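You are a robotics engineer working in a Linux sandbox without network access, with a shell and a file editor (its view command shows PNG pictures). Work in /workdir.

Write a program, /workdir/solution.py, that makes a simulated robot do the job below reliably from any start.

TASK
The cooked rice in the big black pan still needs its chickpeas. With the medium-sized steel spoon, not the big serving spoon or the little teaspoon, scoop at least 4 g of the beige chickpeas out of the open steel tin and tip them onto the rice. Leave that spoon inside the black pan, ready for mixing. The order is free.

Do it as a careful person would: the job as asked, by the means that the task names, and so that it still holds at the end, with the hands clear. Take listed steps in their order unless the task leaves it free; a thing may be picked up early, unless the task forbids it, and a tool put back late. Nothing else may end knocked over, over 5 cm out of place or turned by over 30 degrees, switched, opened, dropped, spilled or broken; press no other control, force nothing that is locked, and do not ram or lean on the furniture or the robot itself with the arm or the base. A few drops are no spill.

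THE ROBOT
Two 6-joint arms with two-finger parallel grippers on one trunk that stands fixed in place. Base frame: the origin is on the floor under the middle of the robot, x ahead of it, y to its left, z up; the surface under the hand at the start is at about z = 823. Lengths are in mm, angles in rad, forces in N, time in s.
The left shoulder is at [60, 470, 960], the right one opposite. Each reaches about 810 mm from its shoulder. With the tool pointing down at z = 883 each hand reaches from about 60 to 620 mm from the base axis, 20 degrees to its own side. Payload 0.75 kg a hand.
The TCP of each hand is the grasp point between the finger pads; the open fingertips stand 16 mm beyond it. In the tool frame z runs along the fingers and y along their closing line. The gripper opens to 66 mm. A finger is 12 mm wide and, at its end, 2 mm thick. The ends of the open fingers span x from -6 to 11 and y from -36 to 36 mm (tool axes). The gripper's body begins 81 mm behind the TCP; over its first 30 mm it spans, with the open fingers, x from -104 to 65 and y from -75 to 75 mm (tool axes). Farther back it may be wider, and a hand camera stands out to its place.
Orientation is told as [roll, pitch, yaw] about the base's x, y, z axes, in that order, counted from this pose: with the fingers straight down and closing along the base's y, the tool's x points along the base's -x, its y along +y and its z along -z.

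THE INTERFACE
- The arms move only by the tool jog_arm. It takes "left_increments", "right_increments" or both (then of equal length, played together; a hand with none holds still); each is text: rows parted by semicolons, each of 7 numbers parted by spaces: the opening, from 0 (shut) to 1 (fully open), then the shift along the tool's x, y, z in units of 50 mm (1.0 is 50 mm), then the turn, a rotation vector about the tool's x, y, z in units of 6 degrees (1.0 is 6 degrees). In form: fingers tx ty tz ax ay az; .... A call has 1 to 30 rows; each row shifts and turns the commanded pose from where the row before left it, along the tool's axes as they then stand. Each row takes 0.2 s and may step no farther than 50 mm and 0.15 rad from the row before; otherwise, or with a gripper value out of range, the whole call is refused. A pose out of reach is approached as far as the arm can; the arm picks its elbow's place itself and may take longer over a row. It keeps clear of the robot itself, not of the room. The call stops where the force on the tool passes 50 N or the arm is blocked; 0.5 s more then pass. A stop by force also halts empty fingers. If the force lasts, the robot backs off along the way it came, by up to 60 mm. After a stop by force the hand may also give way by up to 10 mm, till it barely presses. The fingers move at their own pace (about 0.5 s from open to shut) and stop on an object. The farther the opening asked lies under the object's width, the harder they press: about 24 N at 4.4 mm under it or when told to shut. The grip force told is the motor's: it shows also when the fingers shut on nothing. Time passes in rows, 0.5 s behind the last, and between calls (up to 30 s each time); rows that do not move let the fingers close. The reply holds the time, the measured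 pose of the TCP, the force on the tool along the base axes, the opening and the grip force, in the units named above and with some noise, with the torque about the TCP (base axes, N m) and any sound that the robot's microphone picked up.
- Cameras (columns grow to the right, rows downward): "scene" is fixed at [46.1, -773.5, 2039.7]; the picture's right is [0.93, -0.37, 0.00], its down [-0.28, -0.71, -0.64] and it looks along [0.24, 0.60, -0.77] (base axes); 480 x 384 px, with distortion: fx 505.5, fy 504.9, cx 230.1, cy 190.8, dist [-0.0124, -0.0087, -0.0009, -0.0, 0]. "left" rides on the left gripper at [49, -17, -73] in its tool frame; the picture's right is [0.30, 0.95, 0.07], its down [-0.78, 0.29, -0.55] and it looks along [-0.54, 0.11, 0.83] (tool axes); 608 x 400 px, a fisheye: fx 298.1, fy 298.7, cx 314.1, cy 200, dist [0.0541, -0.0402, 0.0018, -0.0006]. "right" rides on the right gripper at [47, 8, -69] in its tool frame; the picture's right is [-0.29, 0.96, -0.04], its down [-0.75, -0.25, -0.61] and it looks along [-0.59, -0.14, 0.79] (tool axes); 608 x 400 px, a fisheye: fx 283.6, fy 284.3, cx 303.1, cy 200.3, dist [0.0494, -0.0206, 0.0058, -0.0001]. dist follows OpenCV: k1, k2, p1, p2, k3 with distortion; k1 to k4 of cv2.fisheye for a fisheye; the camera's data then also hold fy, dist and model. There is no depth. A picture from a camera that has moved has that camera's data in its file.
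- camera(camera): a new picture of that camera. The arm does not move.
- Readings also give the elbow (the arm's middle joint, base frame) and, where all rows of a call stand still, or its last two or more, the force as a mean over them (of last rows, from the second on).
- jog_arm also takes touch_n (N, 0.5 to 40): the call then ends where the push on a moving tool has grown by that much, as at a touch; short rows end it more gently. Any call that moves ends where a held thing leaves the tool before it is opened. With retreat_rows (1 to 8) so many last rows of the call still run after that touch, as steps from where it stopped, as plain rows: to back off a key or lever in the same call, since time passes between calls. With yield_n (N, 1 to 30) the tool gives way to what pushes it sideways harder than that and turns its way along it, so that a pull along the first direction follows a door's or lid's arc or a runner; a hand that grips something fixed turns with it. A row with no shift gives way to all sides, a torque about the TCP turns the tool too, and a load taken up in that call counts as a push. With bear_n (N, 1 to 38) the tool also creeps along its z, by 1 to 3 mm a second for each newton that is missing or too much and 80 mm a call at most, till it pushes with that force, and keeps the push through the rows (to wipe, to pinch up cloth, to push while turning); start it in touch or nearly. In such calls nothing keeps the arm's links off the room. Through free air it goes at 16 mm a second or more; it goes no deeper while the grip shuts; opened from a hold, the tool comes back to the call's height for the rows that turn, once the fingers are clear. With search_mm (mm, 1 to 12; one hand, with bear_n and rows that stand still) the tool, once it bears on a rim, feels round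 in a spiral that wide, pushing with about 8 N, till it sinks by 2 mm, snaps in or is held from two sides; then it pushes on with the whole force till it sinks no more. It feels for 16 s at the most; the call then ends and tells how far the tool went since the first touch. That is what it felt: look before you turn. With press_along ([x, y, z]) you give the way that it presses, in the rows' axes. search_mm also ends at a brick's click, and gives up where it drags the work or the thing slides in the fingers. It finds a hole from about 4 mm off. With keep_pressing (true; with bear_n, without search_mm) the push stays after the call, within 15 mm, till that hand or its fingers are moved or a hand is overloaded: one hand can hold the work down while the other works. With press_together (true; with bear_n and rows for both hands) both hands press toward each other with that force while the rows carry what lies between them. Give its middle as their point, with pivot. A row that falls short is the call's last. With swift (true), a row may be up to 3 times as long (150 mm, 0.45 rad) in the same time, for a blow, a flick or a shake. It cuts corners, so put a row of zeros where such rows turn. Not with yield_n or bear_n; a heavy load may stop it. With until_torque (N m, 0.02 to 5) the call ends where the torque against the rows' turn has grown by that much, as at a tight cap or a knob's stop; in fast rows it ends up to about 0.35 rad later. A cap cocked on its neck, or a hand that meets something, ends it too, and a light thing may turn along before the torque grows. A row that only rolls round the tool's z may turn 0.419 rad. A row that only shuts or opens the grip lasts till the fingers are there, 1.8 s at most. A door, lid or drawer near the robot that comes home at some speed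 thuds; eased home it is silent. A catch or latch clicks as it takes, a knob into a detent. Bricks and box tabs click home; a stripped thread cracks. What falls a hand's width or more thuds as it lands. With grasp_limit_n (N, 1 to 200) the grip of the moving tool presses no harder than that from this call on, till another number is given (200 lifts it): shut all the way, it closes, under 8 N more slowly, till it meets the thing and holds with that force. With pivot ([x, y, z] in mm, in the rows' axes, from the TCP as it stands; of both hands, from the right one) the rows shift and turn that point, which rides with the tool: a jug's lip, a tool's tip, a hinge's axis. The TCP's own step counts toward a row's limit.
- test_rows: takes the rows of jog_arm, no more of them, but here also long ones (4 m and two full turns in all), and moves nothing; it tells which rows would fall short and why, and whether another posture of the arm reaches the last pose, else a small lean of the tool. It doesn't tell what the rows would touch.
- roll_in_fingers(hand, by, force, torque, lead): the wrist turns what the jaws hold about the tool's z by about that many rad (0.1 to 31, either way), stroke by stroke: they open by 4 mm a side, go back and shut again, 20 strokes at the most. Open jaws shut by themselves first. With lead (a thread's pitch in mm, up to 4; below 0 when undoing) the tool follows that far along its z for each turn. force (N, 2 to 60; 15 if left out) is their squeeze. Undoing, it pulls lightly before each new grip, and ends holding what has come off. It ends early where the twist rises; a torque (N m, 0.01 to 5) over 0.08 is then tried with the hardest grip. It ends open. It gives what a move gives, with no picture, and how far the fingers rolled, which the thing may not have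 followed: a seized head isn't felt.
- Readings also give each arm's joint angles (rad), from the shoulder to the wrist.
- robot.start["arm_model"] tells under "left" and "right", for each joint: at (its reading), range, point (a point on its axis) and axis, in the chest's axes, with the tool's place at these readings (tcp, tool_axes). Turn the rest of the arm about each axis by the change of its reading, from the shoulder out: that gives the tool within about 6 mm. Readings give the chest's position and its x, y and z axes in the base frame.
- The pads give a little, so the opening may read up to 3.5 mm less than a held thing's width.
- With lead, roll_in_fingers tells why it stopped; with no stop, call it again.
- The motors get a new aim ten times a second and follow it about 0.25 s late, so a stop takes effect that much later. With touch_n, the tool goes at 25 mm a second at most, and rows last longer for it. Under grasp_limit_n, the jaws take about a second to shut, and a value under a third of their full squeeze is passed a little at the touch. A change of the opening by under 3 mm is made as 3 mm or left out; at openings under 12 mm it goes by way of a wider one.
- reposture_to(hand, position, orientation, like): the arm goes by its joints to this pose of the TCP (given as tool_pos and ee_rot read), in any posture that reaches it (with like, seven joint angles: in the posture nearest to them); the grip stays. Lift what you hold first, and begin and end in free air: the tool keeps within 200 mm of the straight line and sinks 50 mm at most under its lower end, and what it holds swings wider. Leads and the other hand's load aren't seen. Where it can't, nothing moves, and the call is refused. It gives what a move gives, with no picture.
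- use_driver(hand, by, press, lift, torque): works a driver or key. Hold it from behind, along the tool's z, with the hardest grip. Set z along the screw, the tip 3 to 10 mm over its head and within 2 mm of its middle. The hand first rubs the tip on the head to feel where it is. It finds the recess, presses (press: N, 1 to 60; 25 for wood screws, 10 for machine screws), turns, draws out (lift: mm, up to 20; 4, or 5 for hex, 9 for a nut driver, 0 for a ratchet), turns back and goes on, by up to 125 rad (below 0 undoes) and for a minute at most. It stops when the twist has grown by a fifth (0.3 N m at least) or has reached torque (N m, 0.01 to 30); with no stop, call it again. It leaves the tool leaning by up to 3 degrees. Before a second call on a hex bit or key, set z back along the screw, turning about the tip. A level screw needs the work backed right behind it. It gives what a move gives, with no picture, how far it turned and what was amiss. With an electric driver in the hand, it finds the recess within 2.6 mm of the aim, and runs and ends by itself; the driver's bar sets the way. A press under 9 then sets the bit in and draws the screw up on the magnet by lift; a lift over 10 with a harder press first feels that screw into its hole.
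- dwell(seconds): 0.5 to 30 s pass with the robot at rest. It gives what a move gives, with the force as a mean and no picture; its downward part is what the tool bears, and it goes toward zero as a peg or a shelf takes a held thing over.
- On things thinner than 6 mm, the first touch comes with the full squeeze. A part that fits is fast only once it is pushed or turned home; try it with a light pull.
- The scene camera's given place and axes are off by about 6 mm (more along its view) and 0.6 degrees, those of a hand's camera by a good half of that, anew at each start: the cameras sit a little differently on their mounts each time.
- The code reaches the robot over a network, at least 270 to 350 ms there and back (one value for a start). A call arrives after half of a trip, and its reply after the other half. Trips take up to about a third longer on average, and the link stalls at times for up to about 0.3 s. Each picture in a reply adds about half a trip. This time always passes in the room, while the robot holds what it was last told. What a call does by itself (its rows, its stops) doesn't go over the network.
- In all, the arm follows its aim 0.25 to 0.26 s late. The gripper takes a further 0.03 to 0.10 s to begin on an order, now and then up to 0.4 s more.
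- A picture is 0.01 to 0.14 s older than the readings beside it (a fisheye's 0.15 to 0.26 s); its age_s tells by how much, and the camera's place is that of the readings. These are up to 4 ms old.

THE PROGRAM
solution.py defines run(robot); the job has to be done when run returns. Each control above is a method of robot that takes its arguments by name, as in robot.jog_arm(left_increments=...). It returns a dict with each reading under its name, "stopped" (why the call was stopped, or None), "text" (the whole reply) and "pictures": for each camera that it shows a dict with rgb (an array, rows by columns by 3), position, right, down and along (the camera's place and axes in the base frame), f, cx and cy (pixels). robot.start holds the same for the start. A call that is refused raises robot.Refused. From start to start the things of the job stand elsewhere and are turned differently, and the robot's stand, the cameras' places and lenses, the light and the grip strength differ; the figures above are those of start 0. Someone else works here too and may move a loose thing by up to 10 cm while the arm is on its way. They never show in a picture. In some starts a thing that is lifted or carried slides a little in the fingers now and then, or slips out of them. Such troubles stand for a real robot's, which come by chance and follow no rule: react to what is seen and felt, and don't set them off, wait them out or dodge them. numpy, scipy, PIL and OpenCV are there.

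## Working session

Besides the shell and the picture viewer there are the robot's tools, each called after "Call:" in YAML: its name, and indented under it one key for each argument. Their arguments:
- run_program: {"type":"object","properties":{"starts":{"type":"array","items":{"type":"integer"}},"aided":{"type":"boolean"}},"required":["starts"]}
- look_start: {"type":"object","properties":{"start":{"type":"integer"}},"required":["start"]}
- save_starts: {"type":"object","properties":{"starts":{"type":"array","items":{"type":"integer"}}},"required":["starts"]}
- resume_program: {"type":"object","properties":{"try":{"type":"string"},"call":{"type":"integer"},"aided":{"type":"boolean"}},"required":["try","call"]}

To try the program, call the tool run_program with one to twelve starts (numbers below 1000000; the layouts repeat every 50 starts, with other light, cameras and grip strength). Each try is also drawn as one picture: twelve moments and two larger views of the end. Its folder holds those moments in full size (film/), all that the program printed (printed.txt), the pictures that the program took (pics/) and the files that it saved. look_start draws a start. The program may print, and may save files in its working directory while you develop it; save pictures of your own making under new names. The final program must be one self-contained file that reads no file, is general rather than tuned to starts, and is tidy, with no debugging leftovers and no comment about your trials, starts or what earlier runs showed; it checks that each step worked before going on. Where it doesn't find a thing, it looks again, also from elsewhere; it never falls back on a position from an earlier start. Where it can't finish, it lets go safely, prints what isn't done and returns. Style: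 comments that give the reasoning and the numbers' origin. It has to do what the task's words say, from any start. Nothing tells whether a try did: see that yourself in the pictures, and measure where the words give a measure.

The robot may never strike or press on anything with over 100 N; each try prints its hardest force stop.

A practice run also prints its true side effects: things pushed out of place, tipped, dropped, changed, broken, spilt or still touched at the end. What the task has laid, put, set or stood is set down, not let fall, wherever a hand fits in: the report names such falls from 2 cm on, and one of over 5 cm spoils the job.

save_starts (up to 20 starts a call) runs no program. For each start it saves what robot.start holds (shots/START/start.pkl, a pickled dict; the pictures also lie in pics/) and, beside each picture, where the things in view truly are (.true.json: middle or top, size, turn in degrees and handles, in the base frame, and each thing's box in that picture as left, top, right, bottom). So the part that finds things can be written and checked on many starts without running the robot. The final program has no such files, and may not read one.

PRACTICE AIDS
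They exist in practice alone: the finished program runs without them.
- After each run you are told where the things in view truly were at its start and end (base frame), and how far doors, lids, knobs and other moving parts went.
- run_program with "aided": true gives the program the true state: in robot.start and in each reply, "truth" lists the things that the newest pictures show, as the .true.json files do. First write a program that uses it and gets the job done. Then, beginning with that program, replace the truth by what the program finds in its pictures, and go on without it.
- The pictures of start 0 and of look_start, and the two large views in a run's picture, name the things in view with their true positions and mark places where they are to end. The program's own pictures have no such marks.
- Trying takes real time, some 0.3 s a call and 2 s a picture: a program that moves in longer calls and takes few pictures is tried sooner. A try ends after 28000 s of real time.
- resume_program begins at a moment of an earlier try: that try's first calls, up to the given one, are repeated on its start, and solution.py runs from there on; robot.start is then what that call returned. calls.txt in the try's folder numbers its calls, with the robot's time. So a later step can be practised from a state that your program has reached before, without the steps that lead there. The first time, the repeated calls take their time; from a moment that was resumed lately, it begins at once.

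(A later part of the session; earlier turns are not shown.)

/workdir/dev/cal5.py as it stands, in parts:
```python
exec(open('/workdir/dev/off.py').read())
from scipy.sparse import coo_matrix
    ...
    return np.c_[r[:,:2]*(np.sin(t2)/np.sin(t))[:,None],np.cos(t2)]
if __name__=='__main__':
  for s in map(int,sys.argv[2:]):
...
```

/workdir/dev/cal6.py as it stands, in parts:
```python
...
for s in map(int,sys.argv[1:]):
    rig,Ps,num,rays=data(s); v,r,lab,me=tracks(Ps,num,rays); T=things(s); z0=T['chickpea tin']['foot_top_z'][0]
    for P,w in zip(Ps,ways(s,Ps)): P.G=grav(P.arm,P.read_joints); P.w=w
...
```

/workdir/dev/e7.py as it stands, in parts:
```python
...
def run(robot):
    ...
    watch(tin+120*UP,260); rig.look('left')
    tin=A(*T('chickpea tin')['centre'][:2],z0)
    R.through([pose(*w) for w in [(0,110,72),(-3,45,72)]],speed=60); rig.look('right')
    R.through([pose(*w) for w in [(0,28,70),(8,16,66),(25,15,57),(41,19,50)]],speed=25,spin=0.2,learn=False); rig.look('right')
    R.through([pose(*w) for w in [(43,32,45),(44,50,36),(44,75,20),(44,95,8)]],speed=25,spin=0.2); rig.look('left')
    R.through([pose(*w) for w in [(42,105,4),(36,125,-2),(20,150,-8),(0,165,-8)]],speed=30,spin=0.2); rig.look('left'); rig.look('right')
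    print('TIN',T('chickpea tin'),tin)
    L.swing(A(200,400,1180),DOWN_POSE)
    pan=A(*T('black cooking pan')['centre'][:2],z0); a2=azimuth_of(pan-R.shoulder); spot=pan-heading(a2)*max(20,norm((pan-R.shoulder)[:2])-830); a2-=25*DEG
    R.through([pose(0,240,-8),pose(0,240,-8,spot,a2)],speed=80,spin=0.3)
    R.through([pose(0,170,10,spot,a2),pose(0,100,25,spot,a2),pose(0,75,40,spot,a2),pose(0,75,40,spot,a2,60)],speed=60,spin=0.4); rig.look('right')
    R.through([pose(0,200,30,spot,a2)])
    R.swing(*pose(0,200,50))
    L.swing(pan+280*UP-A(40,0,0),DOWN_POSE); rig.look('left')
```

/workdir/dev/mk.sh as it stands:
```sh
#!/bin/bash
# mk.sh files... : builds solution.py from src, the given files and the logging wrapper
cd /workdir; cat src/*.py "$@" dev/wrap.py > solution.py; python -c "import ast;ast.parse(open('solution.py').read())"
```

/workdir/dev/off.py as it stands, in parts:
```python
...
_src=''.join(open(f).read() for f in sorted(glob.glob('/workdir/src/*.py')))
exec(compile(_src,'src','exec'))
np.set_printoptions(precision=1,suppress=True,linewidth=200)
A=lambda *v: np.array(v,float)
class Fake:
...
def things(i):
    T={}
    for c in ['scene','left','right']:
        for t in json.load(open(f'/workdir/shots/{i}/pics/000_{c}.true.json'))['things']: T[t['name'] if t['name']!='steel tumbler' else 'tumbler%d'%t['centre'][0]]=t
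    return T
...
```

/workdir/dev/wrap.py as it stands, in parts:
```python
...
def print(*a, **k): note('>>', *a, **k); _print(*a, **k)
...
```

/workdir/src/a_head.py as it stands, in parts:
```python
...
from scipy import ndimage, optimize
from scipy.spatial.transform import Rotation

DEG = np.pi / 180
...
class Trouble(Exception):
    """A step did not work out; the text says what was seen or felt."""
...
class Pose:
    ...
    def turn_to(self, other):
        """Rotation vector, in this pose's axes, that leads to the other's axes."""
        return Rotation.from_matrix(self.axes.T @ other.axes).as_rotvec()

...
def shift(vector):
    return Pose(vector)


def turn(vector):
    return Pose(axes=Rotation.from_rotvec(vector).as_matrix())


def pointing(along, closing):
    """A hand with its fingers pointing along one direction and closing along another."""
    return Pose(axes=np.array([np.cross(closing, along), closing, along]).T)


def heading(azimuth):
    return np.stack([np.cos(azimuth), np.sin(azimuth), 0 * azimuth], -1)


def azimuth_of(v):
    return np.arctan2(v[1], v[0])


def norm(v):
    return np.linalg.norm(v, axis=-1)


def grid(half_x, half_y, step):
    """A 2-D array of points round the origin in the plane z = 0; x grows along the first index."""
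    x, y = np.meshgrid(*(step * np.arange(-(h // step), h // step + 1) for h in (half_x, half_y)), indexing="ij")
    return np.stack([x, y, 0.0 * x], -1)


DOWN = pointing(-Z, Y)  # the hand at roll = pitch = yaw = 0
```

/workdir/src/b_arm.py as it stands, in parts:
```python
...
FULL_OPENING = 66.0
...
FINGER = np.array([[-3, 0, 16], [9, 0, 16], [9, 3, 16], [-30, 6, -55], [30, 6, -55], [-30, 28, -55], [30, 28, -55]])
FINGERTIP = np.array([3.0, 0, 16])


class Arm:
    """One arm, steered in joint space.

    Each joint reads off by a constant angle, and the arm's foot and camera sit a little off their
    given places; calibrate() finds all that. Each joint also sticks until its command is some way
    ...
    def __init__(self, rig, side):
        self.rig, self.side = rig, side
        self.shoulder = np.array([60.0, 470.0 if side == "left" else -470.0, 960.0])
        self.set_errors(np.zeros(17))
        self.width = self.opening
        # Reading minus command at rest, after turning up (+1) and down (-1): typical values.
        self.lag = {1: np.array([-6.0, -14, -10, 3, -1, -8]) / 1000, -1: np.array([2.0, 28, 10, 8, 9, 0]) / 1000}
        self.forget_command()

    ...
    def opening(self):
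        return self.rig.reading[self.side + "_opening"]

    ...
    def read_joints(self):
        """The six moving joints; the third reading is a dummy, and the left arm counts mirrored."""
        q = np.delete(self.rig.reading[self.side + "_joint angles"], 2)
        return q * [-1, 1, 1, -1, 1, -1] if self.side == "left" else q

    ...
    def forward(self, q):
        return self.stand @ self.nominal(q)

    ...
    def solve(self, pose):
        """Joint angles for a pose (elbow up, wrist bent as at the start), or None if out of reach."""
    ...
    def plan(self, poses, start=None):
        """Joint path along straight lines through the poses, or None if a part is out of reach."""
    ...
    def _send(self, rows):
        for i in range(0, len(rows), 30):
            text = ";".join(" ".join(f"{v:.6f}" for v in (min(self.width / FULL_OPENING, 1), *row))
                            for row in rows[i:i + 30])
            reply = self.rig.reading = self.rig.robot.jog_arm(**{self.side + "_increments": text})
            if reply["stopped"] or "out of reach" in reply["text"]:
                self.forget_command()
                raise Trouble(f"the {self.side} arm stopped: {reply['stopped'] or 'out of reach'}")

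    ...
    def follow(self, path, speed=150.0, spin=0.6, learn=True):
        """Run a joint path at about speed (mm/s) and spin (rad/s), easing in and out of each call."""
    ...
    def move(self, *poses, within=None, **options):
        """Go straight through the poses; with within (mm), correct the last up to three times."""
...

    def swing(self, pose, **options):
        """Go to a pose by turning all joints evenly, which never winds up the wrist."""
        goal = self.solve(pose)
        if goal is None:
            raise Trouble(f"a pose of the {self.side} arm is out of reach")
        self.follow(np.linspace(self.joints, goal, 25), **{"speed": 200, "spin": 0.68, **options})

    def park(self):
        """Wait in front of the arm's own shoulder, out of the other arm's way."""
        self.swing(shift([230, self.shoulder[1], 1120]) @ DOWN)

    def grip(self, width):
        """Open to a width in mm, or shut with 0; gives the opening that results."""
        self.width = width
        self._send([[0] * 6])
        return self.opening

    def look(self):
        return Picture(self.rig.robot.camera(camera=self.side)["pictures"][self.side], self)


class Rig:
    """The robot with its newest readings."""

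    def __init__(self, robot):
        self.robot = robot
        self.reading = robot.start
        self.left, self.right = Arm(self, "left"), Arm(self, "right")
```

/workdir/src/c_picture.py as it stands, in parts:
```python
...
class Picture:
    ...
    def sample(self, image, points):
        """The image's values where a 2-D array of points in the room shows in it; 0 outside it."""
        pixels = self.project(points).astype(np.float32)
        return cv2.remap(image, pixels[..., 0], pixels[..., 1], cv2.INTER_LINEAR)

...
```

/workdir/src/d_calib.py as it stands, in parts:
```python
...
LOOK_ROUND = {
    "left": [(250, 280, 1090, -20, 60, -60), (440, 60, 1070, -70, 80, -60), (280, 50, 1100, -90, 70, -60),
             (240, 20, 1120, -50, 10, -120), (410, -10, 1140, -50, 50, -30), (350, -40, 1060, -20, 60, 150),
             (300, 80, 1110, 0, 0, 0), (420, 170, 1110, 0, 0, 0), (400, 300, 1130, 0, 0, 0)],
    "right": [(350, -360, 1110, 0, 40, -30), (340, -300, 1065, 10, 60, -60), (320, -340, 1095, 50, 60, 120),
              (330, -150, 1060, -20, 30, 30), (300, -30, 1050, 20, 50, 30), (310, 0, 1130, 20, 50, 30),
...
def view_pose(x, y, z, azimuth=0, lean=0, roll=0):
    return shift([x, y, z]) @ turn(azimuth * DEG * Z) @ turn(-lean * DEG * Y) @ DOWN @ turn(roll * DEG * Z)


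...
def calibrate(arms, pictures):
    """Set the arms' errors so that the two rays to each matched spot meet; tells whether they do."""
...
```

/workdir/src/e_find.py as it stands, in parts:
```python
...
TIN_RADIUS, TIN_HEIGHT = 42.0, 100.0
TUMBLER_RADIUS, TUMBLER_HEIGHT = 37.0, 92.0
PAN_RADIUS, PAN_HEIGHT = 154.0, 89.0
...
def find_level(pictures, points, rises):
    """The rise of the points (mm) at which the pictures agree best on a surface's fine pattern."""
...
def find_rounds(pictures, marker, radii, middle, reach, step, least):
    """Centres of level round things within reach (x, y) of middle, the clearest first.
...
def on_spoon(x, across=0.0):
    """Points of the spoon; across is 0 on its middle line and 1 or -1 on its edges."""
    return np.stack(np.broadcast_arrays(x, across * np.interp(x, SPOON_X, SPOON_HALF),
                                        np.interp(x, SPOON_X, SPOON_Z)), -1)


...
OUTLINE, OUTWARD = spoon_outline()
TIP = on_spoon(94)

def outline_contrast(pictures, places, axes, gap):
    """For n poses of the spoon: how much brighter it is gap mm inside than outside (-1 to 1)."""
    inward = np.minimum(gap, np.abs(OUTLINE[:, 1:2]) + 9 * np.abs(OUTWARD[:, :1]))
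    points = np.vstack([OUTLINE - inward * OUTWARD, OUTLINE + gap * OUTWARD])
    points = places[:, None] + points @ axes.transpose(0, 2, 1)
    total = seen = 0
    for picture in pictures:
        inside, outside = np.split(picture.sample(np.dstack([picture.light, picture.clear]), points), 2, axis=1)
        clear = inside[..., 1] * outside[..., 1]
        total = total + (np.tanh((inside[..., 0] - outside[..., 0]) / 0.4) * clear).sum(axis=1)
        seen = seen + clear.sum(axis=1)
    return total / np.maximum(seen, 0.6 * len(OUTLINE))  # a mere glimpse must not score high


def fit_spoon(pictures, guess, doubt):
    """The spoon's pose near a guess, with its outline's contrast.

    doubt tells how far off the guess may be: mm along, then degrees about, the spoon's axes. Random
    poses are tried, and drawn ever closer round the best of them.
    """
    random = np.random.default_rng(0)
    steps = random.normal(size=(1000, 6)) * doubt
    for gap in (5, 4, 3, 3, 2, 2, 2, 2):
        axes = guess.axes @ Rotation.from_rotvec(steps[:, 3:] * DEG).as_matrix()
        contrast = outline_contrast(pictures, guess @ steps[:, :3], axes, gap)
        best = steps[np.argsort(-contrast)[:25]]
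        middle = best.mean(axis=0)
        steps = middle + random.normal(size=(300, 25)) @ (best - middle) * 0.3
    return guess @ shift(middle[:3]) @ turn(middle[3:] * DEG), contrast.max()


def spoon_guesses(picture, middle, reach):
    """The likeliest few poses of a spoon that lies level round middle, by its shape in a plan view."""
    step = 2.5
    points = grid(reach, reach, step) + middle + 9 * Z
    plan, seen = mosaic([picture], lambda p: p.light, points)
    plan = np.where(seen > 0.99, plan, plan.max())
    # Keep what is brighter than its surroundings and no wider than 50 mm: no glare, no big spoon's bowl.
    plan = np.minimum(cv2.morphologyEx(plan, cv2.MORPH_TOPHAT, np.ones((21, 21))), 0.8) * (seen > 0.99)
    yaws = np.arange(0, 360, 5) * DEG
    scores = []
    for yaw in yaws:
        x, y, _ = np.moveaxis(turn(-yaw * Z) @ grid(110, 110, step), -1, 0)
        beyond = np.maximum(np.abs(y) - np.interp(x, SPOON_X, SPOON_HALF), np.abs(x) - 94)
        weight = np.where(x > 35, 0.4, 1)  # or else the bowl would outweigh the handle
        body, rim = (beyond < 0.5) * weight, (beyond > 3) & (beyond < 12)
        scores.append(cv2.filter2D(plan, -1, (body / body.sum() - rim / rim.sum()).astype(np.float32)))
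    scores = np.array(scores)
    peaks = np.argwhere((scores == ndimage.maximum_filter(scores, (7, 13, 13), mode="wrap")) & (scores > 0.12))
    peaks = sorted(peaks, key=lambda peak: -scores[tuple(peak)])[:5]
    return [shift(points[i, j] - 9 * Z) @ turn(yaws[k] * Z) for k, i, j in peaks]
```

```bash
cd /workdir && python - <<'EOF'
s=open('src/e_find.py').read()
a=s.index("def outline_contrast"); b=s.index("def spoon_guesses")
s=s[:a]+'''def fit_spoon(pictures, guess, doubt):
    """The spoon's pose near a guess, how well its outline shows (-1 to 1) and the share in view.

    doubt tells how far off the guess may be: mm along, then degrees about, the spoon's axes. Random
    poses are tried, and drawn ever closer round those that are brightest inside the outline and
    darkest outside it.
    """
    seen = np.array([p.sample(p.clear, guess @ OUTLINE[None])[0] for p in pictures])
    share = seen.max(axis=0).mean()
    weights = seen / np.maximum(seen.sum(axis=0), 1) / max(share * len(OUTLINE), 1)
    room = np.abs(OUTLINE[:, 1:2]) + 9 * np.abs(OUTWARD[:, :1])  # inward, not past the middle line
    random = np.random.default_rng(0)
    steps = random.normal(size=(1000, 6)) * doubt
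    for gap in (5, 4, 3, 3, 2, 2, 2, 2):
        axes = guess.axes @ Rotation.from_rotvec(steps[:, 3:] * DEG).as_matrix()
        points = np.vstack([OUTLINE - np.minimum(gap, room) * OUTWARD, OUTLINE + gap * OUTWARD])
        points = (guess @ steps[:, :3])[:, None] + points @ axes.transpose(0, 2, 1)
        contrast = np.zeros(len(steps))
        for picture, weight in zip(pictures, weights):
            if weight.any():
                inside, outside = np.split(picture.sample(picture.light, points), 2, axis=1)
                contrast += np.tanh((inside - outside) / 0.4) @ weight
        best = steps[np.argsort(-contrast)[:25]]
        middle = best.mean(axis=0)
        steps = middle + random.normal(size=(300, 25)) @ (best - middle) * 0.3
    return guess @ shift(middle[:3]) @ turn(middle[3:] * DEG), contrast.max(), share


'''+s[b:]
open('src/e_find.py','w').write(s)

s=open('src/b_arm.py').read()
s=s.replace("FINGERTIP = np.array([3.0, 0, 16])\n","""FINGERTIP = np.array([3.0, 0, 16])
# The hand as boxes in tool axes: half-open fingers, their roots, rail, camera, motor housing, wrist.
HAND_BOXES = [((-10, -20, -15), (12, 20, 10)), ((-28, -42, -68), (28, 42, -40)), ((-25, -76, -98), (20, 76, -68)),
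              ((35, -35, -100), (68, 35, -58)), ((-115, -30, -138), (-30, 30, -90)), ((-32, -32, -235), (32, 32, -98))]
HAND_POINTS = np.array([point for low, high in HAND_BOXES for point in itertools.product(
    *(np.linspace(a, b, int((b - a) / 30) + 2) for a, b in zip(low, high)))])
""")
s=s.replace("""        self.width = self.opening
""","""        self.width = self.opening
        self.hold = None  # the tool's pose in the spoon's frame, while this hand has the spoon
""")
a=s.index("    def swing("); b=s.index("    def park(")
s=s[:a]+'''    def body(self, pose):
        """Points that outline the hand at a pose, with the spoon if it holds that."""
        return pose @ (HAND_POINTS if self.hold is None else np.vstack([HAND_POINTS, self.hold.inverse @ OUTLINE]))

    def swing(self, pose):
        """Go to a pose by turning all joints evenly, which never winds up the wrist.

        Where that would pass within 30 mm of something, the forearm is raised on the way.
        """
        goal = self.solve(pose)
        if goal is None:
            raise Trouble(f"a pose of the {self.side} arm is out of reach")
        other = self.rig.left if self is self.rig.right else self.rig.right
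        other_hand = KDTree(other.body(other.pose))

        def nearness(path):
            bodies = [self.body(self.forward(q)) for q in path]
            room = [min(self.rig.clearance(body), other_hand.query(body)[0].min()) for body in bodies]
            return max(0, min(30, room[0], room[-1]) - min(room))

        arch = np.outer(np.sin(np.linspace(0, np.pi, 25)), [0, -0.5, -0.5, 0, 0, 0])
        paths = [np.linspace(self.joints, goal, 25) + height * arch for height in (0, 0.1, 0.2, 0.35)]
        self.follow(min(paths, key=nearness), *((200, 0.68) if self.hold is None else (140, 0.55)))

'''+s[b:]
s=s.replace('''    """The robot with its newest readings."""''','''    """The robot with its newest readings, and what it has to keep clear of."""''')
s+='''        self.obstacles = []  # upright cylinders: the middle of the top, and the radius

    def clearance(self, points):
        return min((np.maximum(norm((points - top)[:, :2]) - radius, points[:, 2] - top[2]).min()
                    for top, radius in self.obstacles), default=np.inf)
'''
open('src/b_arm.py','w').write(s)
s=open('src/a_head.py').read()
s=s.replace("from scipy.spatial.transform","from scipy.spatial import KDTree\nfrom scipy.spatial.transform")
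open('src/a_head.py','w').write(s)
EOF
cat > src/f_job.py <<'EOF'


# ------------------------------------------------------------------ the job

def hold_at(x, hand, depth):
    """The tool's pose in the spoon's frame, with the fingertips depth mm past the spoon's point x."""
    return shift(on_spoon(x)) @ hand @ shift(depth * Z - FINGERTIP)


def backed(pose, distance):
    return pose @ shift(-distance * Z)


PEN_HOLD = hold_at(-46, turn(-4 * DEG * Y) @ pointing(X, -Z), 0)
SEARCH_VIEWS = [(250, -400, 1130), (420, -340, 1130), (400, -160, 1120), (250, -130, 1130), (240, -270, 1130)]
ENTER = [(0, 112, 72), (-3, 45, 72)]
DIG = [(0, 28, 70), (8, 16, 66), (24, 15, 57), (39, 19, 50)]
RAISE = [(41, 32, 45), (41, 51, 36), (41, 76, 20), (41, 96, 8), (40, 108, 4), (34, 130, -1), (20, 165, -6), (0, 190, -8)]


class Job:
    def __init__(self, robot):
        self.rig = Rig(robot)
        self.left, self.right = self.rig.left, self.rig.right

    def survey(self):
        pictures = []
        self.right.park()
        for arm in (self.left, self.right):
            self.left.park()
            for view in LOOK_ROUND[arm.side]:
                arm.swing(view_pose(*view))
                pictures.append(arm.look())
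        if not calibrate((self.left, self.right), pictures):
            raise Trouble("the pictures of the two hands do not fit together")
        pictures = [p for p in pictures if p.tool.z[2] < -0.8]
        self.counter = 820 + find_level(pictures, grid(120, 200, 2) + [460, -250, 820], range(-25, 26))
        level = self.counter * Z
        tins = find_rounds(pictures, tan_parts, (30, TIN_RADIUS, 54), level + [430, -100, TIN_HEIGHT], (250, 330), 2, 0.5)
        pans = find_rounds(pictures, bright_lines, PAN_RADIUS + np.array([-3, 3, 18]), level + [470, 200, PAN_HEIGHT], (220, 300), 2, 0.2)
        if not tins or not pans:
            raise Trouble("the tin or the pan is not in view")
        self.tin, self.pan = tins[0], pans[0]
        tumblers = find_rounds(pictures, bright_parts, (26, TUMBLER_RADIUS, 48), level + [490, -200, TUMBLER_HEIGHT], (230, 320), 2, 0.42)
        self.rig.obstacles = [(self.tin, TIN_RADIUS), (self.pan + 25 * Z, PAN_RADIUS + 35)] + [(t, TUMBLER_RADIUS) for t in tumblers if norm(t - self.tin) > 60]
        foot = self.pan - PAN_HEIGHT * Z
        self.rice = foot + Z * find_level(pictures, grid(60, 60, 1.5) + foot, range(20, 70))
        note('counter', self.counter, 'tin', self.tin, 'rice', self.rice, self.rice[2] - self.counter, tumblers)
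        return pictures

    def spot_spoon(self, pictures):
        middle = np.array([440, -260, self.counter])
        fits = [fit_spoon(pictures, guess, (6, 3, 0, 0, 0, 3)) for p in pictures[-5:] for guess in spoon_guesses(p, middle, 300)]
        pose, contrast, share = max(fits, key=lambda fit: fit[1] * fit[2])
        note('spot', pose.at, azimuth_of(pose.x) / DEG, contrast, share, sorted(round(float(f[1] * f[2]), 2) for f in fits if norm(f[0].at - pose.at) > 15 or f[0].x @ pose.x < 0.9)[-2:])
        return pose if contrast * share > 0.65 else None

    def search_spoon(self):
        pictures = []
        self.right.width = FULL_OPENING
        for view in SEARCH_VIEWS:
            self.right.swing(view_pose(*view))
            pictures.append(self.right.look())
        spoon = self.spot_spoon(pictures)
        if spoon is None:
            raise Trouble("the spoon is not in view")
        return spoon

    def choose_hold(self, arm, spoon):
        options = []
        for yaw, pitch, roll in itertools.product((0, 180), range(-40, 41, 10), range(-20, 21, 10)):
            hold = hold_at(10, turn(roll * DEG * X) @ turn(pitch * DEG * Y) @ turn(yaw * DEG * Z) @ DOWN, 10.5)
            way = [backed(spoon @ hold, d) for d in (130, 80, 40, 0)]
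            if all(arm.solve(pose) is not None for pose in way):
                room = min(self.rig.clearance(pose @ HAND_POINTS) for pose in way)
                room = min(room, 8 + min(self.rig.clearance(pose @ hold.inverse @ OUTLINE) for pose in way[:3]))
                options.append((abs(pitch) + 2 * abs(roll) + 8 * max(0, 14 - room) + 12 * (yaw == 0), room, (yaw, pitch, roll), hold))
        if not options:
            raise Trouble("the spoon lies out of reach")
        best = min(options, key=lambda option: option[0])
        note('hold', best[:3])
        return best[-1]

    def shut_on_spoon(self, arm, hold):
        if arm.grip(0) < 0.6:
            raise Trouble(f"the {arm.side} fingers shut on nothing")
        arm.hold = hold

    def let_go(self, arm, width, back):
        arm.hold = None
        arm.grip(width)
        arm.move(backed(arm.pose, back))

    def pick_up(self, arm, spoon):
        hold = self.choose_hold(arm, spoon)
        arm.width = FULL_OPENING
        arm.swing(backed(spoon @ hold, 130))
        arm.width = 40
        arm.move(backed(spoon @ hold, 50), within=3)
        seen, contrast, share = fit_spoon([arm.look()], spoon, (3, 2, 0, 0, 0, 1.5))
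        note('close', (spoon.inverse @ seen).at, spoon.turn_to(seen) / DEG, contrast, share)
        if contrast < 0.4:
            arm.move(backed(spoon @ hold, 130))
            raise Trouble("the spoon is no longer where it was")
        spoon = seen
        arm.width = 26
        arm.move(spoon @ hold, within=1.5, speed=60)
        arm.look()
        self.shut_on_spoon(arm, hold)
        arm.move(backed(spoon @ hold, 130), speed=100)
        arm.look()

    def choose_meeting(self, by_left):
        options = []
        for x, y, azimuth, roll in itertools.product(range(340, 541, 40), range(-260, -59, 40), (-15, 0, 15), (30, 50, 70)):
            left = shift([x, y, self.counter + 235]) @ turn(azimuth * DEG * Z) @ pointing(-Y, X) @ turn(roll * DEG * Z)
            spoon = left @ by_left.inverse
            stations = [(self.left, left), (self.left, backed(left, 70)), (self.right, spoon @ self.right.hold), (self.right, backed(spoon @ self.right.hold, 90)),
                        (self.right, spoon @ PEN_HOLD), (self.right, backed(spoon @ PEN_HOLD, 75)), (self.right, shift(90 * left.z) @ backed(spoon @ PEN_HOLD, 75))]
            joints = [arm.solve(pose) for arm, pose in stations]
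            if all(q is not None and q[4] > 0.35 and q[2] > 0.75 for q in joints):
                free = self.rig.clearance(np.array([[x, y, 0]]))
                options.append((abs(x - self.pan[0]) + 0.7 * max(0, 100 - free) + abs(azimuth) + abs(roll - 50) / 4, (x, y, azimuth, roll), spoon))
        best = min(options, key=lambda option: option[0])
        note('meeting', best[:2], len(options))
        return best[-1]

    def regrasp(self):
        left, right = self.left, self.right
        by_left = hold_at(-20, pointing(Z, Y), 13)
        right.swing(self.choose_meeting(by_left) @ right.hold)
        goal = right.pose @ right.hold.inverse @ by_left
        left.width = 36
        left.swing(backed(goal, 70))
        left.look()
        left.move(goal, within=1.5, speed=80)
        self.shut_on_spoon(left, by_left)
        self.let_go(right, 36, 90)
        goal = left.pose @ by_left.inverse @ PEN_HOLD
        right.look()
        right.width = 50
        right.swing(shift(90 * left.pose.z) @ backed(goal, 75))
        right.move(backed(goal, 75))
        right.move(goal, within=1.5, speed=80)
        right.look()
        self.shut_on_spoon(right, PEN_HOLD)
        self.let_go(left, 36, 70)
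        left.width = FULL_OPENING
        left.park()

    def spoon_way(self, foot, azimuth, stations):
        """Hand poses that put the spoon's tip at (ahead, height, pitch[, roll]) over the point foot."""
        return [shift(foot) @ turn(azimuth * Z) @ shift([ahead, 0, height]) @ turn(pitch * DEG * Y)
                @ turn(sum(roll) * DEG * X) @ shift(-TIP) @ self.right.hold for ahead, height, pitch, *roll in stations]

    def choose_way(self, feet, offsets, stations):
        for foot, offset in itertools.product(feet, offsets):
            azimuth = azimuth_of(foot - self.right.shoulder) + offset * DEG
            way = self.spoon_way(foot, azimuth, stations)
            path = self.right.plan(way)
            if path is not None and path[:, 4].min() > 0.3 and path[:, 2].min() > 0.5 and min(self.rig.clearance(pose @ HAND_POINTS) for pose in way) > 10:
                note('way', foot, offset, min((pose @ HAND_POINTS)[:, 2].min() for pose in way) - self.counter)
                return foot, azimuth
        raise Trouble("the spoon cannot be brought there")

    def scoop(self):
        right = self.right
        hover = (0, 125, 60)
        foot, azimuth = self.choose_way([self.tin - TIN_HEIGHT * Z], (-25, -15, -35, 20, 30, -45, 0), [hover] + ENTER + DIG + RAISE)
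        right.swing(self.spoon_way(foot, azimuth, [(0, 150, 50)])[0])
        right.move(*self.spoon_way(foot, azimuth, [hover]))
        picture = right.look()
        tins = find_rounds([picture], tan_parts, (30, TIN_RADIUS, 54), self.tin, (120, 120), 1, 0.4)
        note('tin seen', [t - self.tin for t in tins])
        right.move(*self.spoon_way(foot, azimuth, ENTER), speed=60)
        right.move(*self.spoon_way(foot, azimuth, DIG), speed=25, spin=0.2, learn=False)
        right.look()
        right.move(*self.spoon_way(foot, azimuth, RAISE), speed=28, spin=0.2)
        right.look()

    def pour(self):
        right = self.right
        toward = heading(azimuth_of(self.rice - right.shoulder))
        stations = [(0, 200, -8), (0, 130, 8), (0, 60, 25), (0, 35, 38), (0, 35, 38, 60), (0, 130, 25)]
        foot, azimuth = self.choose_way([self.rice - toward * d for d in (25, 45, 60, 75)], (-20, -10, 20, 0), stations)
        way = self.spoon_way(foot, azimuth, stations)
        right.move(shift((way[0].at - right.pose.at) * Z) @ right.pose, way[0], speed=80, spin=0.3)
        right.move(*way[1:5], speed=60, spin=0.4)
        right.move(way[5])
        right.look()

    def watch(self, arm, target, distance):
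        """Look at a point from about so far, 20 degrees off the fingers' line, where they hide nothing."""
        eye = np.array([50, 0, -70]) + distance * (turn(-20 * DEG * Y) @ Z)
        for lean in range(0, 61, 5):
            pose = view_pose(*target, azimuth_of(target - arm.shoulder) / DEG, lean) @ shift(-eye)
            if arm.solve(pose) is not None:
                arm.swing(pose)
                return arm.look()
        raise Trouble("there is no view of that place")

    def lay_spoon(self):
        left, right = self.left, self.right
        options = []
        for x, y, azimuth, pitch, yaw in itertools.product(range(340, 541, 40), range(-60, 141, 40), (30, 50, 70, 90), (10, 25), (0, 180)):
            by_left = hold_at(-5, turn(yaw * DEG * Z) @ DOWN, 10)
            spoon = shift([x, y, self.counter + 190]) @ turn(azimuth * DEG * Z) @ turn(pitch * DEG * Y)
            stations = [(left, spoon @ by_left), (left, backed(spoon @ by_left, 60)), (right, spoon @ right.hold), (right, backed(spoon @ right.hold, 80))]
            joints = [arm.solve(pose) for arm, pose in stations]
            if all(q is not None and q[4] > 0.35 and q[2] > 0.75 for q in joints):
                options.append((norm((spoon.at - self.pan)[:2]) + 20 * abs(joints[0][5]), (x, y, azimuth, pitch, yaw), spoon, by_left))
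        cost, what, spoon, by_left = min(options, key=lambda option: option[0])
        note('second meeting', cost, what, len(options))
        right.swing(spoon @ right.hold)
        goal = right.pose @ right.hold.inverse @ by_left
        left.width = 36
        left.swing(backed(goal, 60))
        left.look()
        left.move(goal, within=1.5, speed=80)
        self.shut_on_spoon(left, by_left)
        self.let_go(right, 30, 80)
        right.park()
        toward = heading(azimuth_of(self.rice - left.shoulder))
        rest = shift(self.rice - 15 * toward) @ turn(azimuth_of(spoon.x) * Z) @ by_left
        left.move(shift(85 * Z) @ rest)
        left.move(shift(12 * Z) @ rest, speed=80, within=2)
        left.look()
        left.move(shift(-2 * Z) @ rest, speed=25, learn=False)
        left.look()
        self.let_go(left, 24, 85)
        left.width = FULL_OPENING
        self.watch(left, self.rice, 300)

    def work(self):
        spoon = self.spot_spoon(self.survey())
        self.watch(self.left, self.rice, 250)
        self.left.park()
        for attempt in range(3):
            try:
                self.pick_up(self.right, spoon or self.search_spoon())
                break
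            except Trouble as trouble:
                print(trouble)
                spoon = None
        self.regrasp()
        for _ in range(2):
            self.scoop()
            self.pour()
            self.right.swing(self.spoon_way(np.array([self.tin[0], -220, self.counter]), 0.5, [(0, 150, 40)])[0])
            self.watch(self.left, self.rice, 250)
            self.left.park()
        self.lay_spoon()


def run(robot):
    Job(robot).work()
EOF
cat > dev/dry.py <<'EOF'
# kinematic dry run of the job's planners with true places in place of perception
exec(open('/workdir/dev/off.py').read().replace("exec(compile(_src,","exec(compile(_src.replace('/ 1000','* 0'),"))
import traceback,time
class Dry:
    Refused=RuntimeError
    def __init__(s,i): s.start=Fake(i).start; s.r=dict(s.start); s.t=0; s.worst={}
    def jog_arm(s,**kw):
        side='left' if 'left_increments' in kw else 'right'; arm=getattr(s.rig,side); other=s.rig.left if side=='right' else s.rig.right
        f=sys._getframe(1); names=[]
        while f: names.append(f.f_code.co_name); f=f.f_back
        P=arm.pose; tree=KDTree(other.pose@HAND_POINTS)
        for row in kw[side+'_increments'].split(';'):
            v=np.array(row.split(),float); P=P@shift(v[1:4]*50)@turn(v[4:]*np.pi/30); s.t+=0.2
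            tag=[n for n in names if n in ('pick_up','regrasp','scoop','pour','watch','lay_spoon','work')][0]
            B=arm.body(P) if 'swing' in names else P@HAND_POINTS
            for k,c in (('obs',s.rig.clearance(B)),('hand',tree.query(P@HAND_POINTS[len(HAND_POINTS)*0+12:])[0].min())):
                if c<s.worst.get(k,(999,))[0]: s.worst[k]=(round(c),tag,'swing' in names)
        q=arm.aim.copy(); s.r=dict(s.r,stopped=None,text=''); s.t+=0.9
        s.r[side+'_opening']=max(v[0]*66,2); s.r[side+'_joint angles']=np.insert(q*[-1,1,1,-1,1,-1] if side=='left' else q,2,0)
        return s.r
Arm.look=lambda s: None
NOTES=[]
def note(*a): NOTES.append(' '.join(map(str,a)).replace('np.float64',''))
def setup(i,moved=None):
    global fit_spoon,find_rounds
    T=things(i); d=Dry(i); job=Job(d); d.rig=job.rig; z0=T['chickpea tin']['foot_top_z'][0]
    S=shift([*T['spoon']['centre'][:2],z0])@turn(T['spoon']['yaw']*DEG*Z)
    def survey():
        job.left.park(); job.right.swing(view_pose(240,-270,1130)); d.worst={}
        job.counter=z0; job.tin=A(*T['chickpea tin']['centre'][:2],z0+100); job.pan=A(*T['black cooking pan']['centre'][:2],z0+89); job.rice=job.pan-47*Z
        job.rig.obstacles=[(job.tin,42),(job.pan+25*Z,189)]+[(A(*t['centre'][:2],z0+92),37) for k,t in T.items() if k.startswith('tumbler')]
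    job.survey=survey; job.spot_spoon=lambda p:S
    fit_spoon=lambda p,g,d:(g,1,1); find_rounds=lambda *a:[job.tin]
    return job,d
if __name__=='__main__':
    for i in eval(sys.argv[1]):
        NOTES.clear(); job,d=setup(i); t=time.time()
        try: job.work(); print(i,'ok',round(d.t),d.worst,round(time.time()-t))
        except Exception as e: print(i,'FAIL',repr(e),[(f.name,f.lineno) for f in traceback.extract_tb(e.__traceback__)][2:])
        if len(sys.argv)>2: print('    '+'\n    '.join(n for n in dict.fromkeys(NOTES) if not n.startswith(('close','tin seen'))))
EOF
python dev/dry.py "range(3)" v
```

```text
0 ok 216 {'obs': (-66, 'lay_spoon', False), 'hand': (7, 'regrasp', False)} 1
    hold (0, (52.80330992682788), (180, 0, 0))
    meeting ((15.54374071410552), (460, -140, 0, 30)) 43
    way [490.  -2. 823.] -15 34.03478493466389
    way [435.8 262.3 865. ] -20 113.29346664218178
    second meeting 213.04841812245232 (420, 140, 90, 10, 180) 59
1 ok 214 {'obs': (-67, 'lay_spoon', False), 'hand': (7, 'regrasp', False)} 2
    hold (0, (86.08164307990913), (180, 0, 0))
    meeting ((71.74556496245495), (420, -100, 0, 30)) 43
    way [ 404. -180.  821.] -25 34.03478493466389
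    way [428.5 103.  863. ] -20 113.29346664218178
    second meeting 44.76783178869975 (420, 140, 90, 10, 180) 62
2 ok 207 {'obs': (-67, 'lay_spoon', False), 'hand': (7, 'regrasp', False)} 1
    hold (0, (52.685063562948685), (180, 0, 0))
    meeting ((90.08392951261139), (420, -140, 0, 30)) 42
    way [ 458. -198.  828.] -25 34.03478493466389
    way [425.3  34.7 870. ] -20 113.29346664218178
    second meeting 76.83044502606667 (380, 60, 90, 25, 180) 56
```

```bash
cd /workdir && sed -i "s/                if c<s.worst.get/                if (k=='hand' and 'swing' in names or k=='obs' and (tag!='lay_spoon' or 'swing' in names)) and c<s.worst.get/" dev/dry.py && python dev/dry.py "range(40)"
```

```text
0 ok 216 {'obs': (20, 'watch', True), 'hand': (47, 'regrasp', True)} 2
1 ok 214 {'obs': (21, 'lay_spoon', True), 'hand': (47, 'regrasp', True)} 2
2 ok 207 {'obs': (19, 'regrasp', True), 'hand': (46, 'regrasp', True)} 1
3 FAIL Trouble('a move of the left arm is out of reach') [('lay_spoon', 802), ('move', 248)]
4 ok 211 {'obs': (20, 'watch', True), 'hand': (46, 'regrasp', True)} 1
5 ok 213 {'obs': (21, 'watch', True), 'hand': (72, 'regrasp', True)} 1
6 ok 221 {'obs': (15, 'pick_up', False), 'hand': (49, 'regrasp', True)} 2
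7 ok 225 {'obs': (21, 'lay_spoon', True), 'hand': (57, 'regrasp', True)} 2
8 ok 219 {'obs': (21, 'lay_spoon', True), 'hand': (46, 'regrasp', True)} 2
9 ok 213 {'obs': (21, 'lay_spoon', True), 'hand': (58, 'regrasp', True)} 1
10 ok 233 {'obs': (21, 'lay_spoon', True), 'hand': (31, 'regrasp', True)} 2
11 ok 209 {'obs': (21, 'lay_spoon', True), 'hand': (47, 'regrasp', True)} 1
12 ok 222 {'obs': (21, 'lay_spoon', True), 'hand': (60, 'regrasp', True)} 1
13 ok 214 {'obs': (13, 'regrasp', False), 'hand': (18, 'regrasp', True)} 1
14 ok 222 {'obs': (21, 'lay_spoon', True), 'hand': (58, 'regrasp', True)} 2
15 ok 217 {'obs': (21, 'lay_spoon', True), 'hand': (57, 'regrasp', True)} 1
16 ok 214 {'obs': (21, 'lay_spoon', True), 'hand': (47, 'regrasp', True)} 1
17 ok 217 {'obs': (21, 'watch', True), 'hand': (46, 'regrasp', True)} 1
18 FAIL Trouble('the spoon cannot be brought there') [('pour', 762), ('choose_way', 741)]
19 ok 212 {'obs': (21, 'watch', True), 'hand': (45, 'regrasp', True)} 1
20 ok 210 {'obs': (21, 'lay_spoon', True), 'hand': (48, 'regrasp', True)} 1
21 ok 200 {'obs': (18, 'pick_up', False), 'hand': (73, 'regrasp', True)} 1
22 ok 218 {'obs': (20, 'watch', True), 'hand': (63, 'regrasp', True)} 1
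23 FAIL Trouble('the spoon cannot be brought there') [('pour', 762), ('choose_way', 741)]
24 ok 214 {'obs': (20, 'watch', True), 'hand': (62, 'regrasp', True)} 1
25 ok 211 {'obs': (21, 'lay_spoon', True), 'hand': (47, 'regrasp', True)} 1
26 ok 206 {'obs': (18, 'pick_up', False), 'hand': (45, 'regrasp', True)} 1
27 ok 211 {'obs': (21, 'watch', True), 'hand': (72, 'regrasp', True)} 1
28 ok 217 {'obs': (17, 'pick_up', False), 'hand': (72, 'regrasp', True)} 2
29 FAIL Trouble('a move of the left arm is out of reach') [('lay_spoon', 802), ('move', 248)]
30 ok 210 {'obs': (13, 'pick_up', False), 'hand': (47, 'regrasp', True)} 2
31 ok 214 {'obs': (21, 'lay_spoon', True), 'hand': (47, 'regrasp', True)} 1
32 ok 207 {'obs': (21, 'watch', True), 'hand': (73, 'regrasp', True)} 1
33 ok 212 {'obs': (21, 'watch', True), 'hand': (45, 'regrasp', True)} 1
34 ok 211 {'obs': (18, 'pick_up', False), 'hand': (37, 'regrasp', True)} 1
35 FAIL Trouble('a move of the left arm is out of reach') [('lay_spoon', 802), ('move', 248)]
36 ok 220 {'obs': (21, 'lay_spoon', True), 'hand': (58, 'regrasp', True)} 1
37 ok 213 {'obs': (21, 'lay_spoon', True), 'hand': (47, 'regrasp', True)} 1
38 ok 210 {'obs': (21, 'lay_spoon', True), 'hand': (45, 'regrasp', True)} 1
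39 ok 223 {'obs': (21, 'lay_spoon', True), 'hand': (47, 'regrasp', True)} 2
```

```bash
cd /workdir && dev/mk.sh
```

```text
(no output)
```

Call:
run_program:
  starts: [0,1,7,10,21,25]
  aided: true

```text
start 0: the program ran to its end; ended at 192 s after 84 calls; force stops 0; side effects: dessert spoon is still touched; picture: runs/016_start0/film.png
truly, at the start (base frame, mm): spoon middle [408.0, -154.0, 832.0], turned 168.0 degrees; chickpea tin middle [490.0, -2.0, 873.0], turned -65.0 degrees; black cooking pan middle [470.0, 329.0, 880.0], turned -54.0 degrees; tea pan middle [438.0, -619.0, 872.0], turned -65.0 degrees; steel tumbler middle [573.0, 77.0, 869.0], turned -73.0 degrees
truly, at the end (base frame, mm): spoon middle [365.0, -199.0, 1091.0], turned -137.0 degrees; chickpea tin middle [490.0, -2.0, 873.0], turned -65.0 degrees; black cooking pan middle [470.0, 329.0, 880.0], turned -54.0 degrees; steel tumbler middle [648.0, -63.0, 869.0], turned -110.0 degrees; steel rice spoon middle [599.0, -329.0, 835.0], turned -72.0 degrees; teaspoon middle [655.0, -222.0, 828.0], turned -90.0 degrees; steel tumbler middle [573.0, 77.0, 869.0], turned -73.0 degrees; lemon middle [730.0, -162.0, 843.0], turned -75.0 degrees
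truly, parts that move: large burner knob turns from 0 (shut) to 180 (open) degrees: 0 at the start, 0 to 0 on the way, 0 at the end; top left drawer unit drawer slides from 0 (shut) to 475 (open) mm: 0 at the start, 0 to 0 on the way, 0 at the end; rice cooker heat dial turns from 210 (shut) to 0 (open) degrees: 210 at the start, 210 to 210 on the way, 210 at the end
the spoon is no longer where it was
CRASH Trouble('the right arm stopped: stopped in row 15 (right hand): the arm was blocked (hand on the other arm); the commanded pose is now the measured on

start 1: the program ran to its end; ended at 247 s after 100 calls; force stops 0; side effects: the hand isn't clear of dessert spoon; picture: runs/016_start1/film.png
truly, at the start (base frame, mm): spoon middle [291.0, -346.0, 829.0], turned 103.0 degrees; chickpea tin middle [404.0, -180.0, 871.0], turned 93.0 degrees; black cooking pan middle [442.0, 124.0, 877.0], turned -37.0 degrees; steel tumbler middle [523.0, -165.0, 867.0], turned -97.0 degrees; steel tumbler middle [516.0, -286.0, 867.0], turned -58.0 degrees
truly, at the end (base frame, mm): spoon middle [370.0, -204.0, 920.0], turned 25.0 degrees; chickpea tin middle [404.0, -180.0, 871.0], turned 93.0 degrees; black cooking pan middle [442.0, 124.0, 877.0], turned -37.0 degrees; steel tumbler middle [523.0, -165.0, 867.0], turned -97.0 degrees; steel tumbler middle [516.0, -286.0, 867.0], turned -58.0 degrees; sponge middle [300.0, 588.0, 837.0]; teaspoon middle [571.0, -420.0, 825.0], turned -89.0 degrees; lump of jaggery middle [673.0, -254.0, 838.0], turned -46.0 degrees; lemon middle [624.0, -386.0, 842.0], turned -71.0 degrees; lump of jaggery middle [677.0, -292.0, 838.0], turned -34.0 degrees; jaggery bowl middle [694.0, -270.0, 838.0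], turned -61.0 degrees; chickpea tin lid middle [492.0, 388.0, 828.0], turned -140.0 degrees; lump of jaggery middle [710.0, -249.0, 837.0], turned -48.0 degrees; lump of jaggery middle [714.0, -287.0, 838.0], turned -47.0 degrees; dish brush middle [286.0, 783.0, 840.0], turned -85.0 degrees; steel rice spoon middle [519.0, -533.0, 832.0], turned -89.0 degrees
truly, parts that move: rice cooker heat dial turns from 210 (shut) to 0 (open) degrees: 210 at the start, 210 to 210 on the way, 210 at the end; blender speed dial turns from 0 (shut) to 120 (open) degrees: 0 at the start, 0 to 0 on the way, 0 at the end
CRASH Trouble('the right arm stopped: stopped in row 12 (right hand): the held thing left the tool; the commanded pose is now the measured one')

start 7: the program ran to its end; ended at 161 s after 64 calls; force stops 0; side effects: dessert spoon is still touched; picture: runs/016_start7/film.png
truly, at the start (base frame, mm): spoon middle [288.0, -262.0, 827.0], turned -74.0 degrees; chickpea tin middle [365.0, -106.0, 869.0], turned 11.0 degrees; black cooking pan middle [442.0, 190.0, 875.0], turned -78.0 degrees; steel tumbler middle [467.0, -134.0, 865.0], turned -98.0 degrees; steel tumbler middle [600.0, -220.0, 865.0], turned -47.0 degrees
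truly, at the end (base frame, mm): spoon middle [405.0, -94.0, 1106.0], turned 45.0 degrees; chickpea tin middle [366.0, -106.0, 869.0], turned 10.0 degrees; black cooking pan middle [442.0, 190.0, 875.0], turned -78.0 degrees; steel tumbler middle [467.0, -134.0, 865.0], turned -98.0 degrees; steel tumbler middle [600.0, -220.0, 865.0], turned -47.0 degrees; rice tin lid middle [810.0, -61.0, 914.0], turned -40.0 degrees; rice tin middle [810.0, -61.0, 869.0], turned -40.0 degrees; teaspoon middle [562.0, -391.0, 823.0], turned -97.0 degrees; rice cooker heat dial middle [745.0, 169.0, 871.0], turned to 210.0 degrees (shut 210.0, open 0.0)
truly, parts that move: rice cooker heat dial turns from 210 (shut) to 0 (open) degrees: 210 at the start, 210 to 210 on the way, 210 at the end; top left drawer unit drawer slides from 0 (shut) to 475 (open) mm: 0 at the start, 0 to 0 on the way, 0 at the end; large burner knob turns from 0 (shut) to 180 (open) degrees: 0 at the start, 0 to 0 on the way, 0 at the end; blender speed dial turns from 0 (shut) to 120 (open) degrees: 0 at the start, 0 to 0 on the way, 0 at the end
CRASH Trouble('the left fingers shut on nothing')

start 10: the program ran to its end; ended at 281 s after 112 calls; force stops 0; side effects: none; picture: runs/016_start10/film.png
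truly, at the start (base frame, mm): spoon middle [331.0, -268.0, 823.0], turned 17.0 degrees; chickpea tin middle [460.0, -95.0, 864.0], turned -39.0 degrees; black cooking pan middle [421.0, 196.0, 870.0], turned -94.0 degrees; steel tumbler middle [564.0, -176.0, 860.0], turned -70.0 degrees; steel tumbler middle [572.0, -72.0, 860.0], turned -94.0 degrees
truly, at the end (base frame, mm): spoon middle [318.0, -269.0, 824.0], turned 77.0 degrees; chickpea tin middle [457.0, -98.0, 864.0], turned -39.0 degrees; black cooking pan middle [421.0, 196.0, 870.0], turned -94.0 degrees; steel tumbler middle [564.0, -176.0, 860.0], turned -70.0 degrees; steel tumbler middle [572.0, -72.0, 860.0], turned -94.0 degrees; steel rice spoon middle [486.0, -458.0, 826.0], turned -115.0 degrees; teaspoon middle [592.0, -351.0, 819.0], turned -91.0 degrees; sponge middle [361.0, 667.0, 830.0]; lemon middle [655.0, -368.0, 836.0], turned -78.0 degrees
truly, parts that move: rice cooker heat dial turns from 210 (shut) to 0 (open) degrees: 210 at the start, 210 to 210 on the way, 210 at the end; top left drawer unit drawer slides from 0 (shut) to 475 (open) mm: 0 at the start, 0 to 0 on the way, 0 at the end; large burner knob turns from 0 (shut) to 180 (open) degrees: 0 at the start, 0 to 0 on the way, 0 at the end
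CRASH Trouble('the right arm stopped: stopped in row 8 (right hand): the held thing left the tool; the commanded pose is now the measured one')

start 21: the program ran to its end; ended at 331 s after 135 calls; force stops 0; side effects: none; picture: runs/016_start21/film.png
truly, at the start (base frame, mm): spoon middle [303.0, -296.0, 837.0], turned -11.0 degrees; chickpea tin middle [393.0, -191.0, 879.0], turned -97.0 degrees; black cooking pan middle [487.0, 95.0, 885.0], turned 88.0 degrees; steel tumbler middle [604.0, -178.0, 875.0], turned -66.0 degrees; steel tumbler middle [620.0, -301.0, 875.0], turned -130.0 degrees
truly, at the end (base frame, mm): spoon middle [478.0, 114.0, 878.0], turned 91.0 degrees; chickpea tin middle [400.0, -196.0, 879.0], turned -98.0 degrees; black cooking pan middle [487.0, 95.0, 885.0], turned 88.0 degrees; top left drawer unit drawer middle [540.0, 193.0, 700.0], slid to 0.0 (shut 0.0, open 475.0); chickpea tin lid middle [647.0, 387.0, 837.0], turned -94.0 degrees; steel tumbler middle [604.0, -178.0, 875.0], turned -66.0 degrees; rice cooker heat dial middle [801.0, 65.0, 881.0], turned to 210.0 degrees (shut 210.0, open 0.0); steel rice spoon middle [529.0, -579.0, 840.0], turned -78.0 degrees; tea pan middle [322.0, -868.0, 878.0], turned -94.0 degrees
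truly, parts that move: top left drawer unit drawer slides from 0 (shut) to 475 (open) mm: 0 at the start, 0 to 0 on the way, 0 at the end; rice cooker heat dial turns from 210 (shut) to 0 (open) degrees: 210 at the start, 210 to 210 on the way, 210 at the end; red gas valve turns from 90 (shut) to 0 (open) degrees: 0 at the start, 0 to 0 on the way, 0 at the end; blender speed dial turns from 0 (shut) to 120 (open) degrees: 0 at the start, 0 to 0 on the way, 0 at the end

start 25: the program ran to its end; ended at 313 s after 117 calls; force stops 0; side effects: dessert spoon is still touched; something was spilt; picture: runs/016_start25/film.png
truly, at the start (base frame, mm): spoon middle [392.0, -296.0, 835.0], turned -3.0 degrees; chickpea tin middle [431.0, -86.0, 876.0], turned -176.0 degrees; black cooking pan middle [460.0, 177.0, 883.0], turned 175.0 degrees; steel tumbler middle [543.0, -60.0, 872.0], turned -144.0 degrees; steel tumbler middle [627.0, -191.0, 872.0], turned -76.0 degrees
truly, at the end (base frame, mm): spoon middle [447.0, 149.0, 1021.0], turned 69.0 degrees; chickpea tin middle [440.0, -72.0, 876.0], turned -174.0 degrees; black cooking pan middle [460.0, 177.0, 883.0], turned 175.0 degrees; steel tumbler middle [543.0, -60.0, 872.0], turned -144.0 degrees; rice cooker heat dial middle [758.0, 200.0, 878.0], turned to 210.0 degrees (shut 210.0, open 0.0); steel tumbler middle [627.0, -191.0, 872.0], turned -76.0 degrees; chickpea tin lid middle [617.0, 461.0, 834.0], turned -74.0 degrees; lump of jaggery middle [732.0, -154.0, 842.0], turned -32.0 degrees
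truly, parts that move: rice cooker heat dial turns from 210 (shut) to 0 (open) degrees: 210 at the start, 210 to 210 on the way, 210 at the end; top left drawer unit drawer slides from 0 (shut) to 475 (open) mm: 0 at the start, 0 to 0 on the way, 0 at the end; large burner knob turns from 0 (shut) to 180 (open) degrees: 0 at the start, 0 to 0 on the way, 0 at the end; blender speed dial turns from 0 (shut) to 120 (open) degrees: 0 at the start, 0 to 0 on the way, 0 at the end
CRASH Trouble('the left fingers shut on nothing')
```

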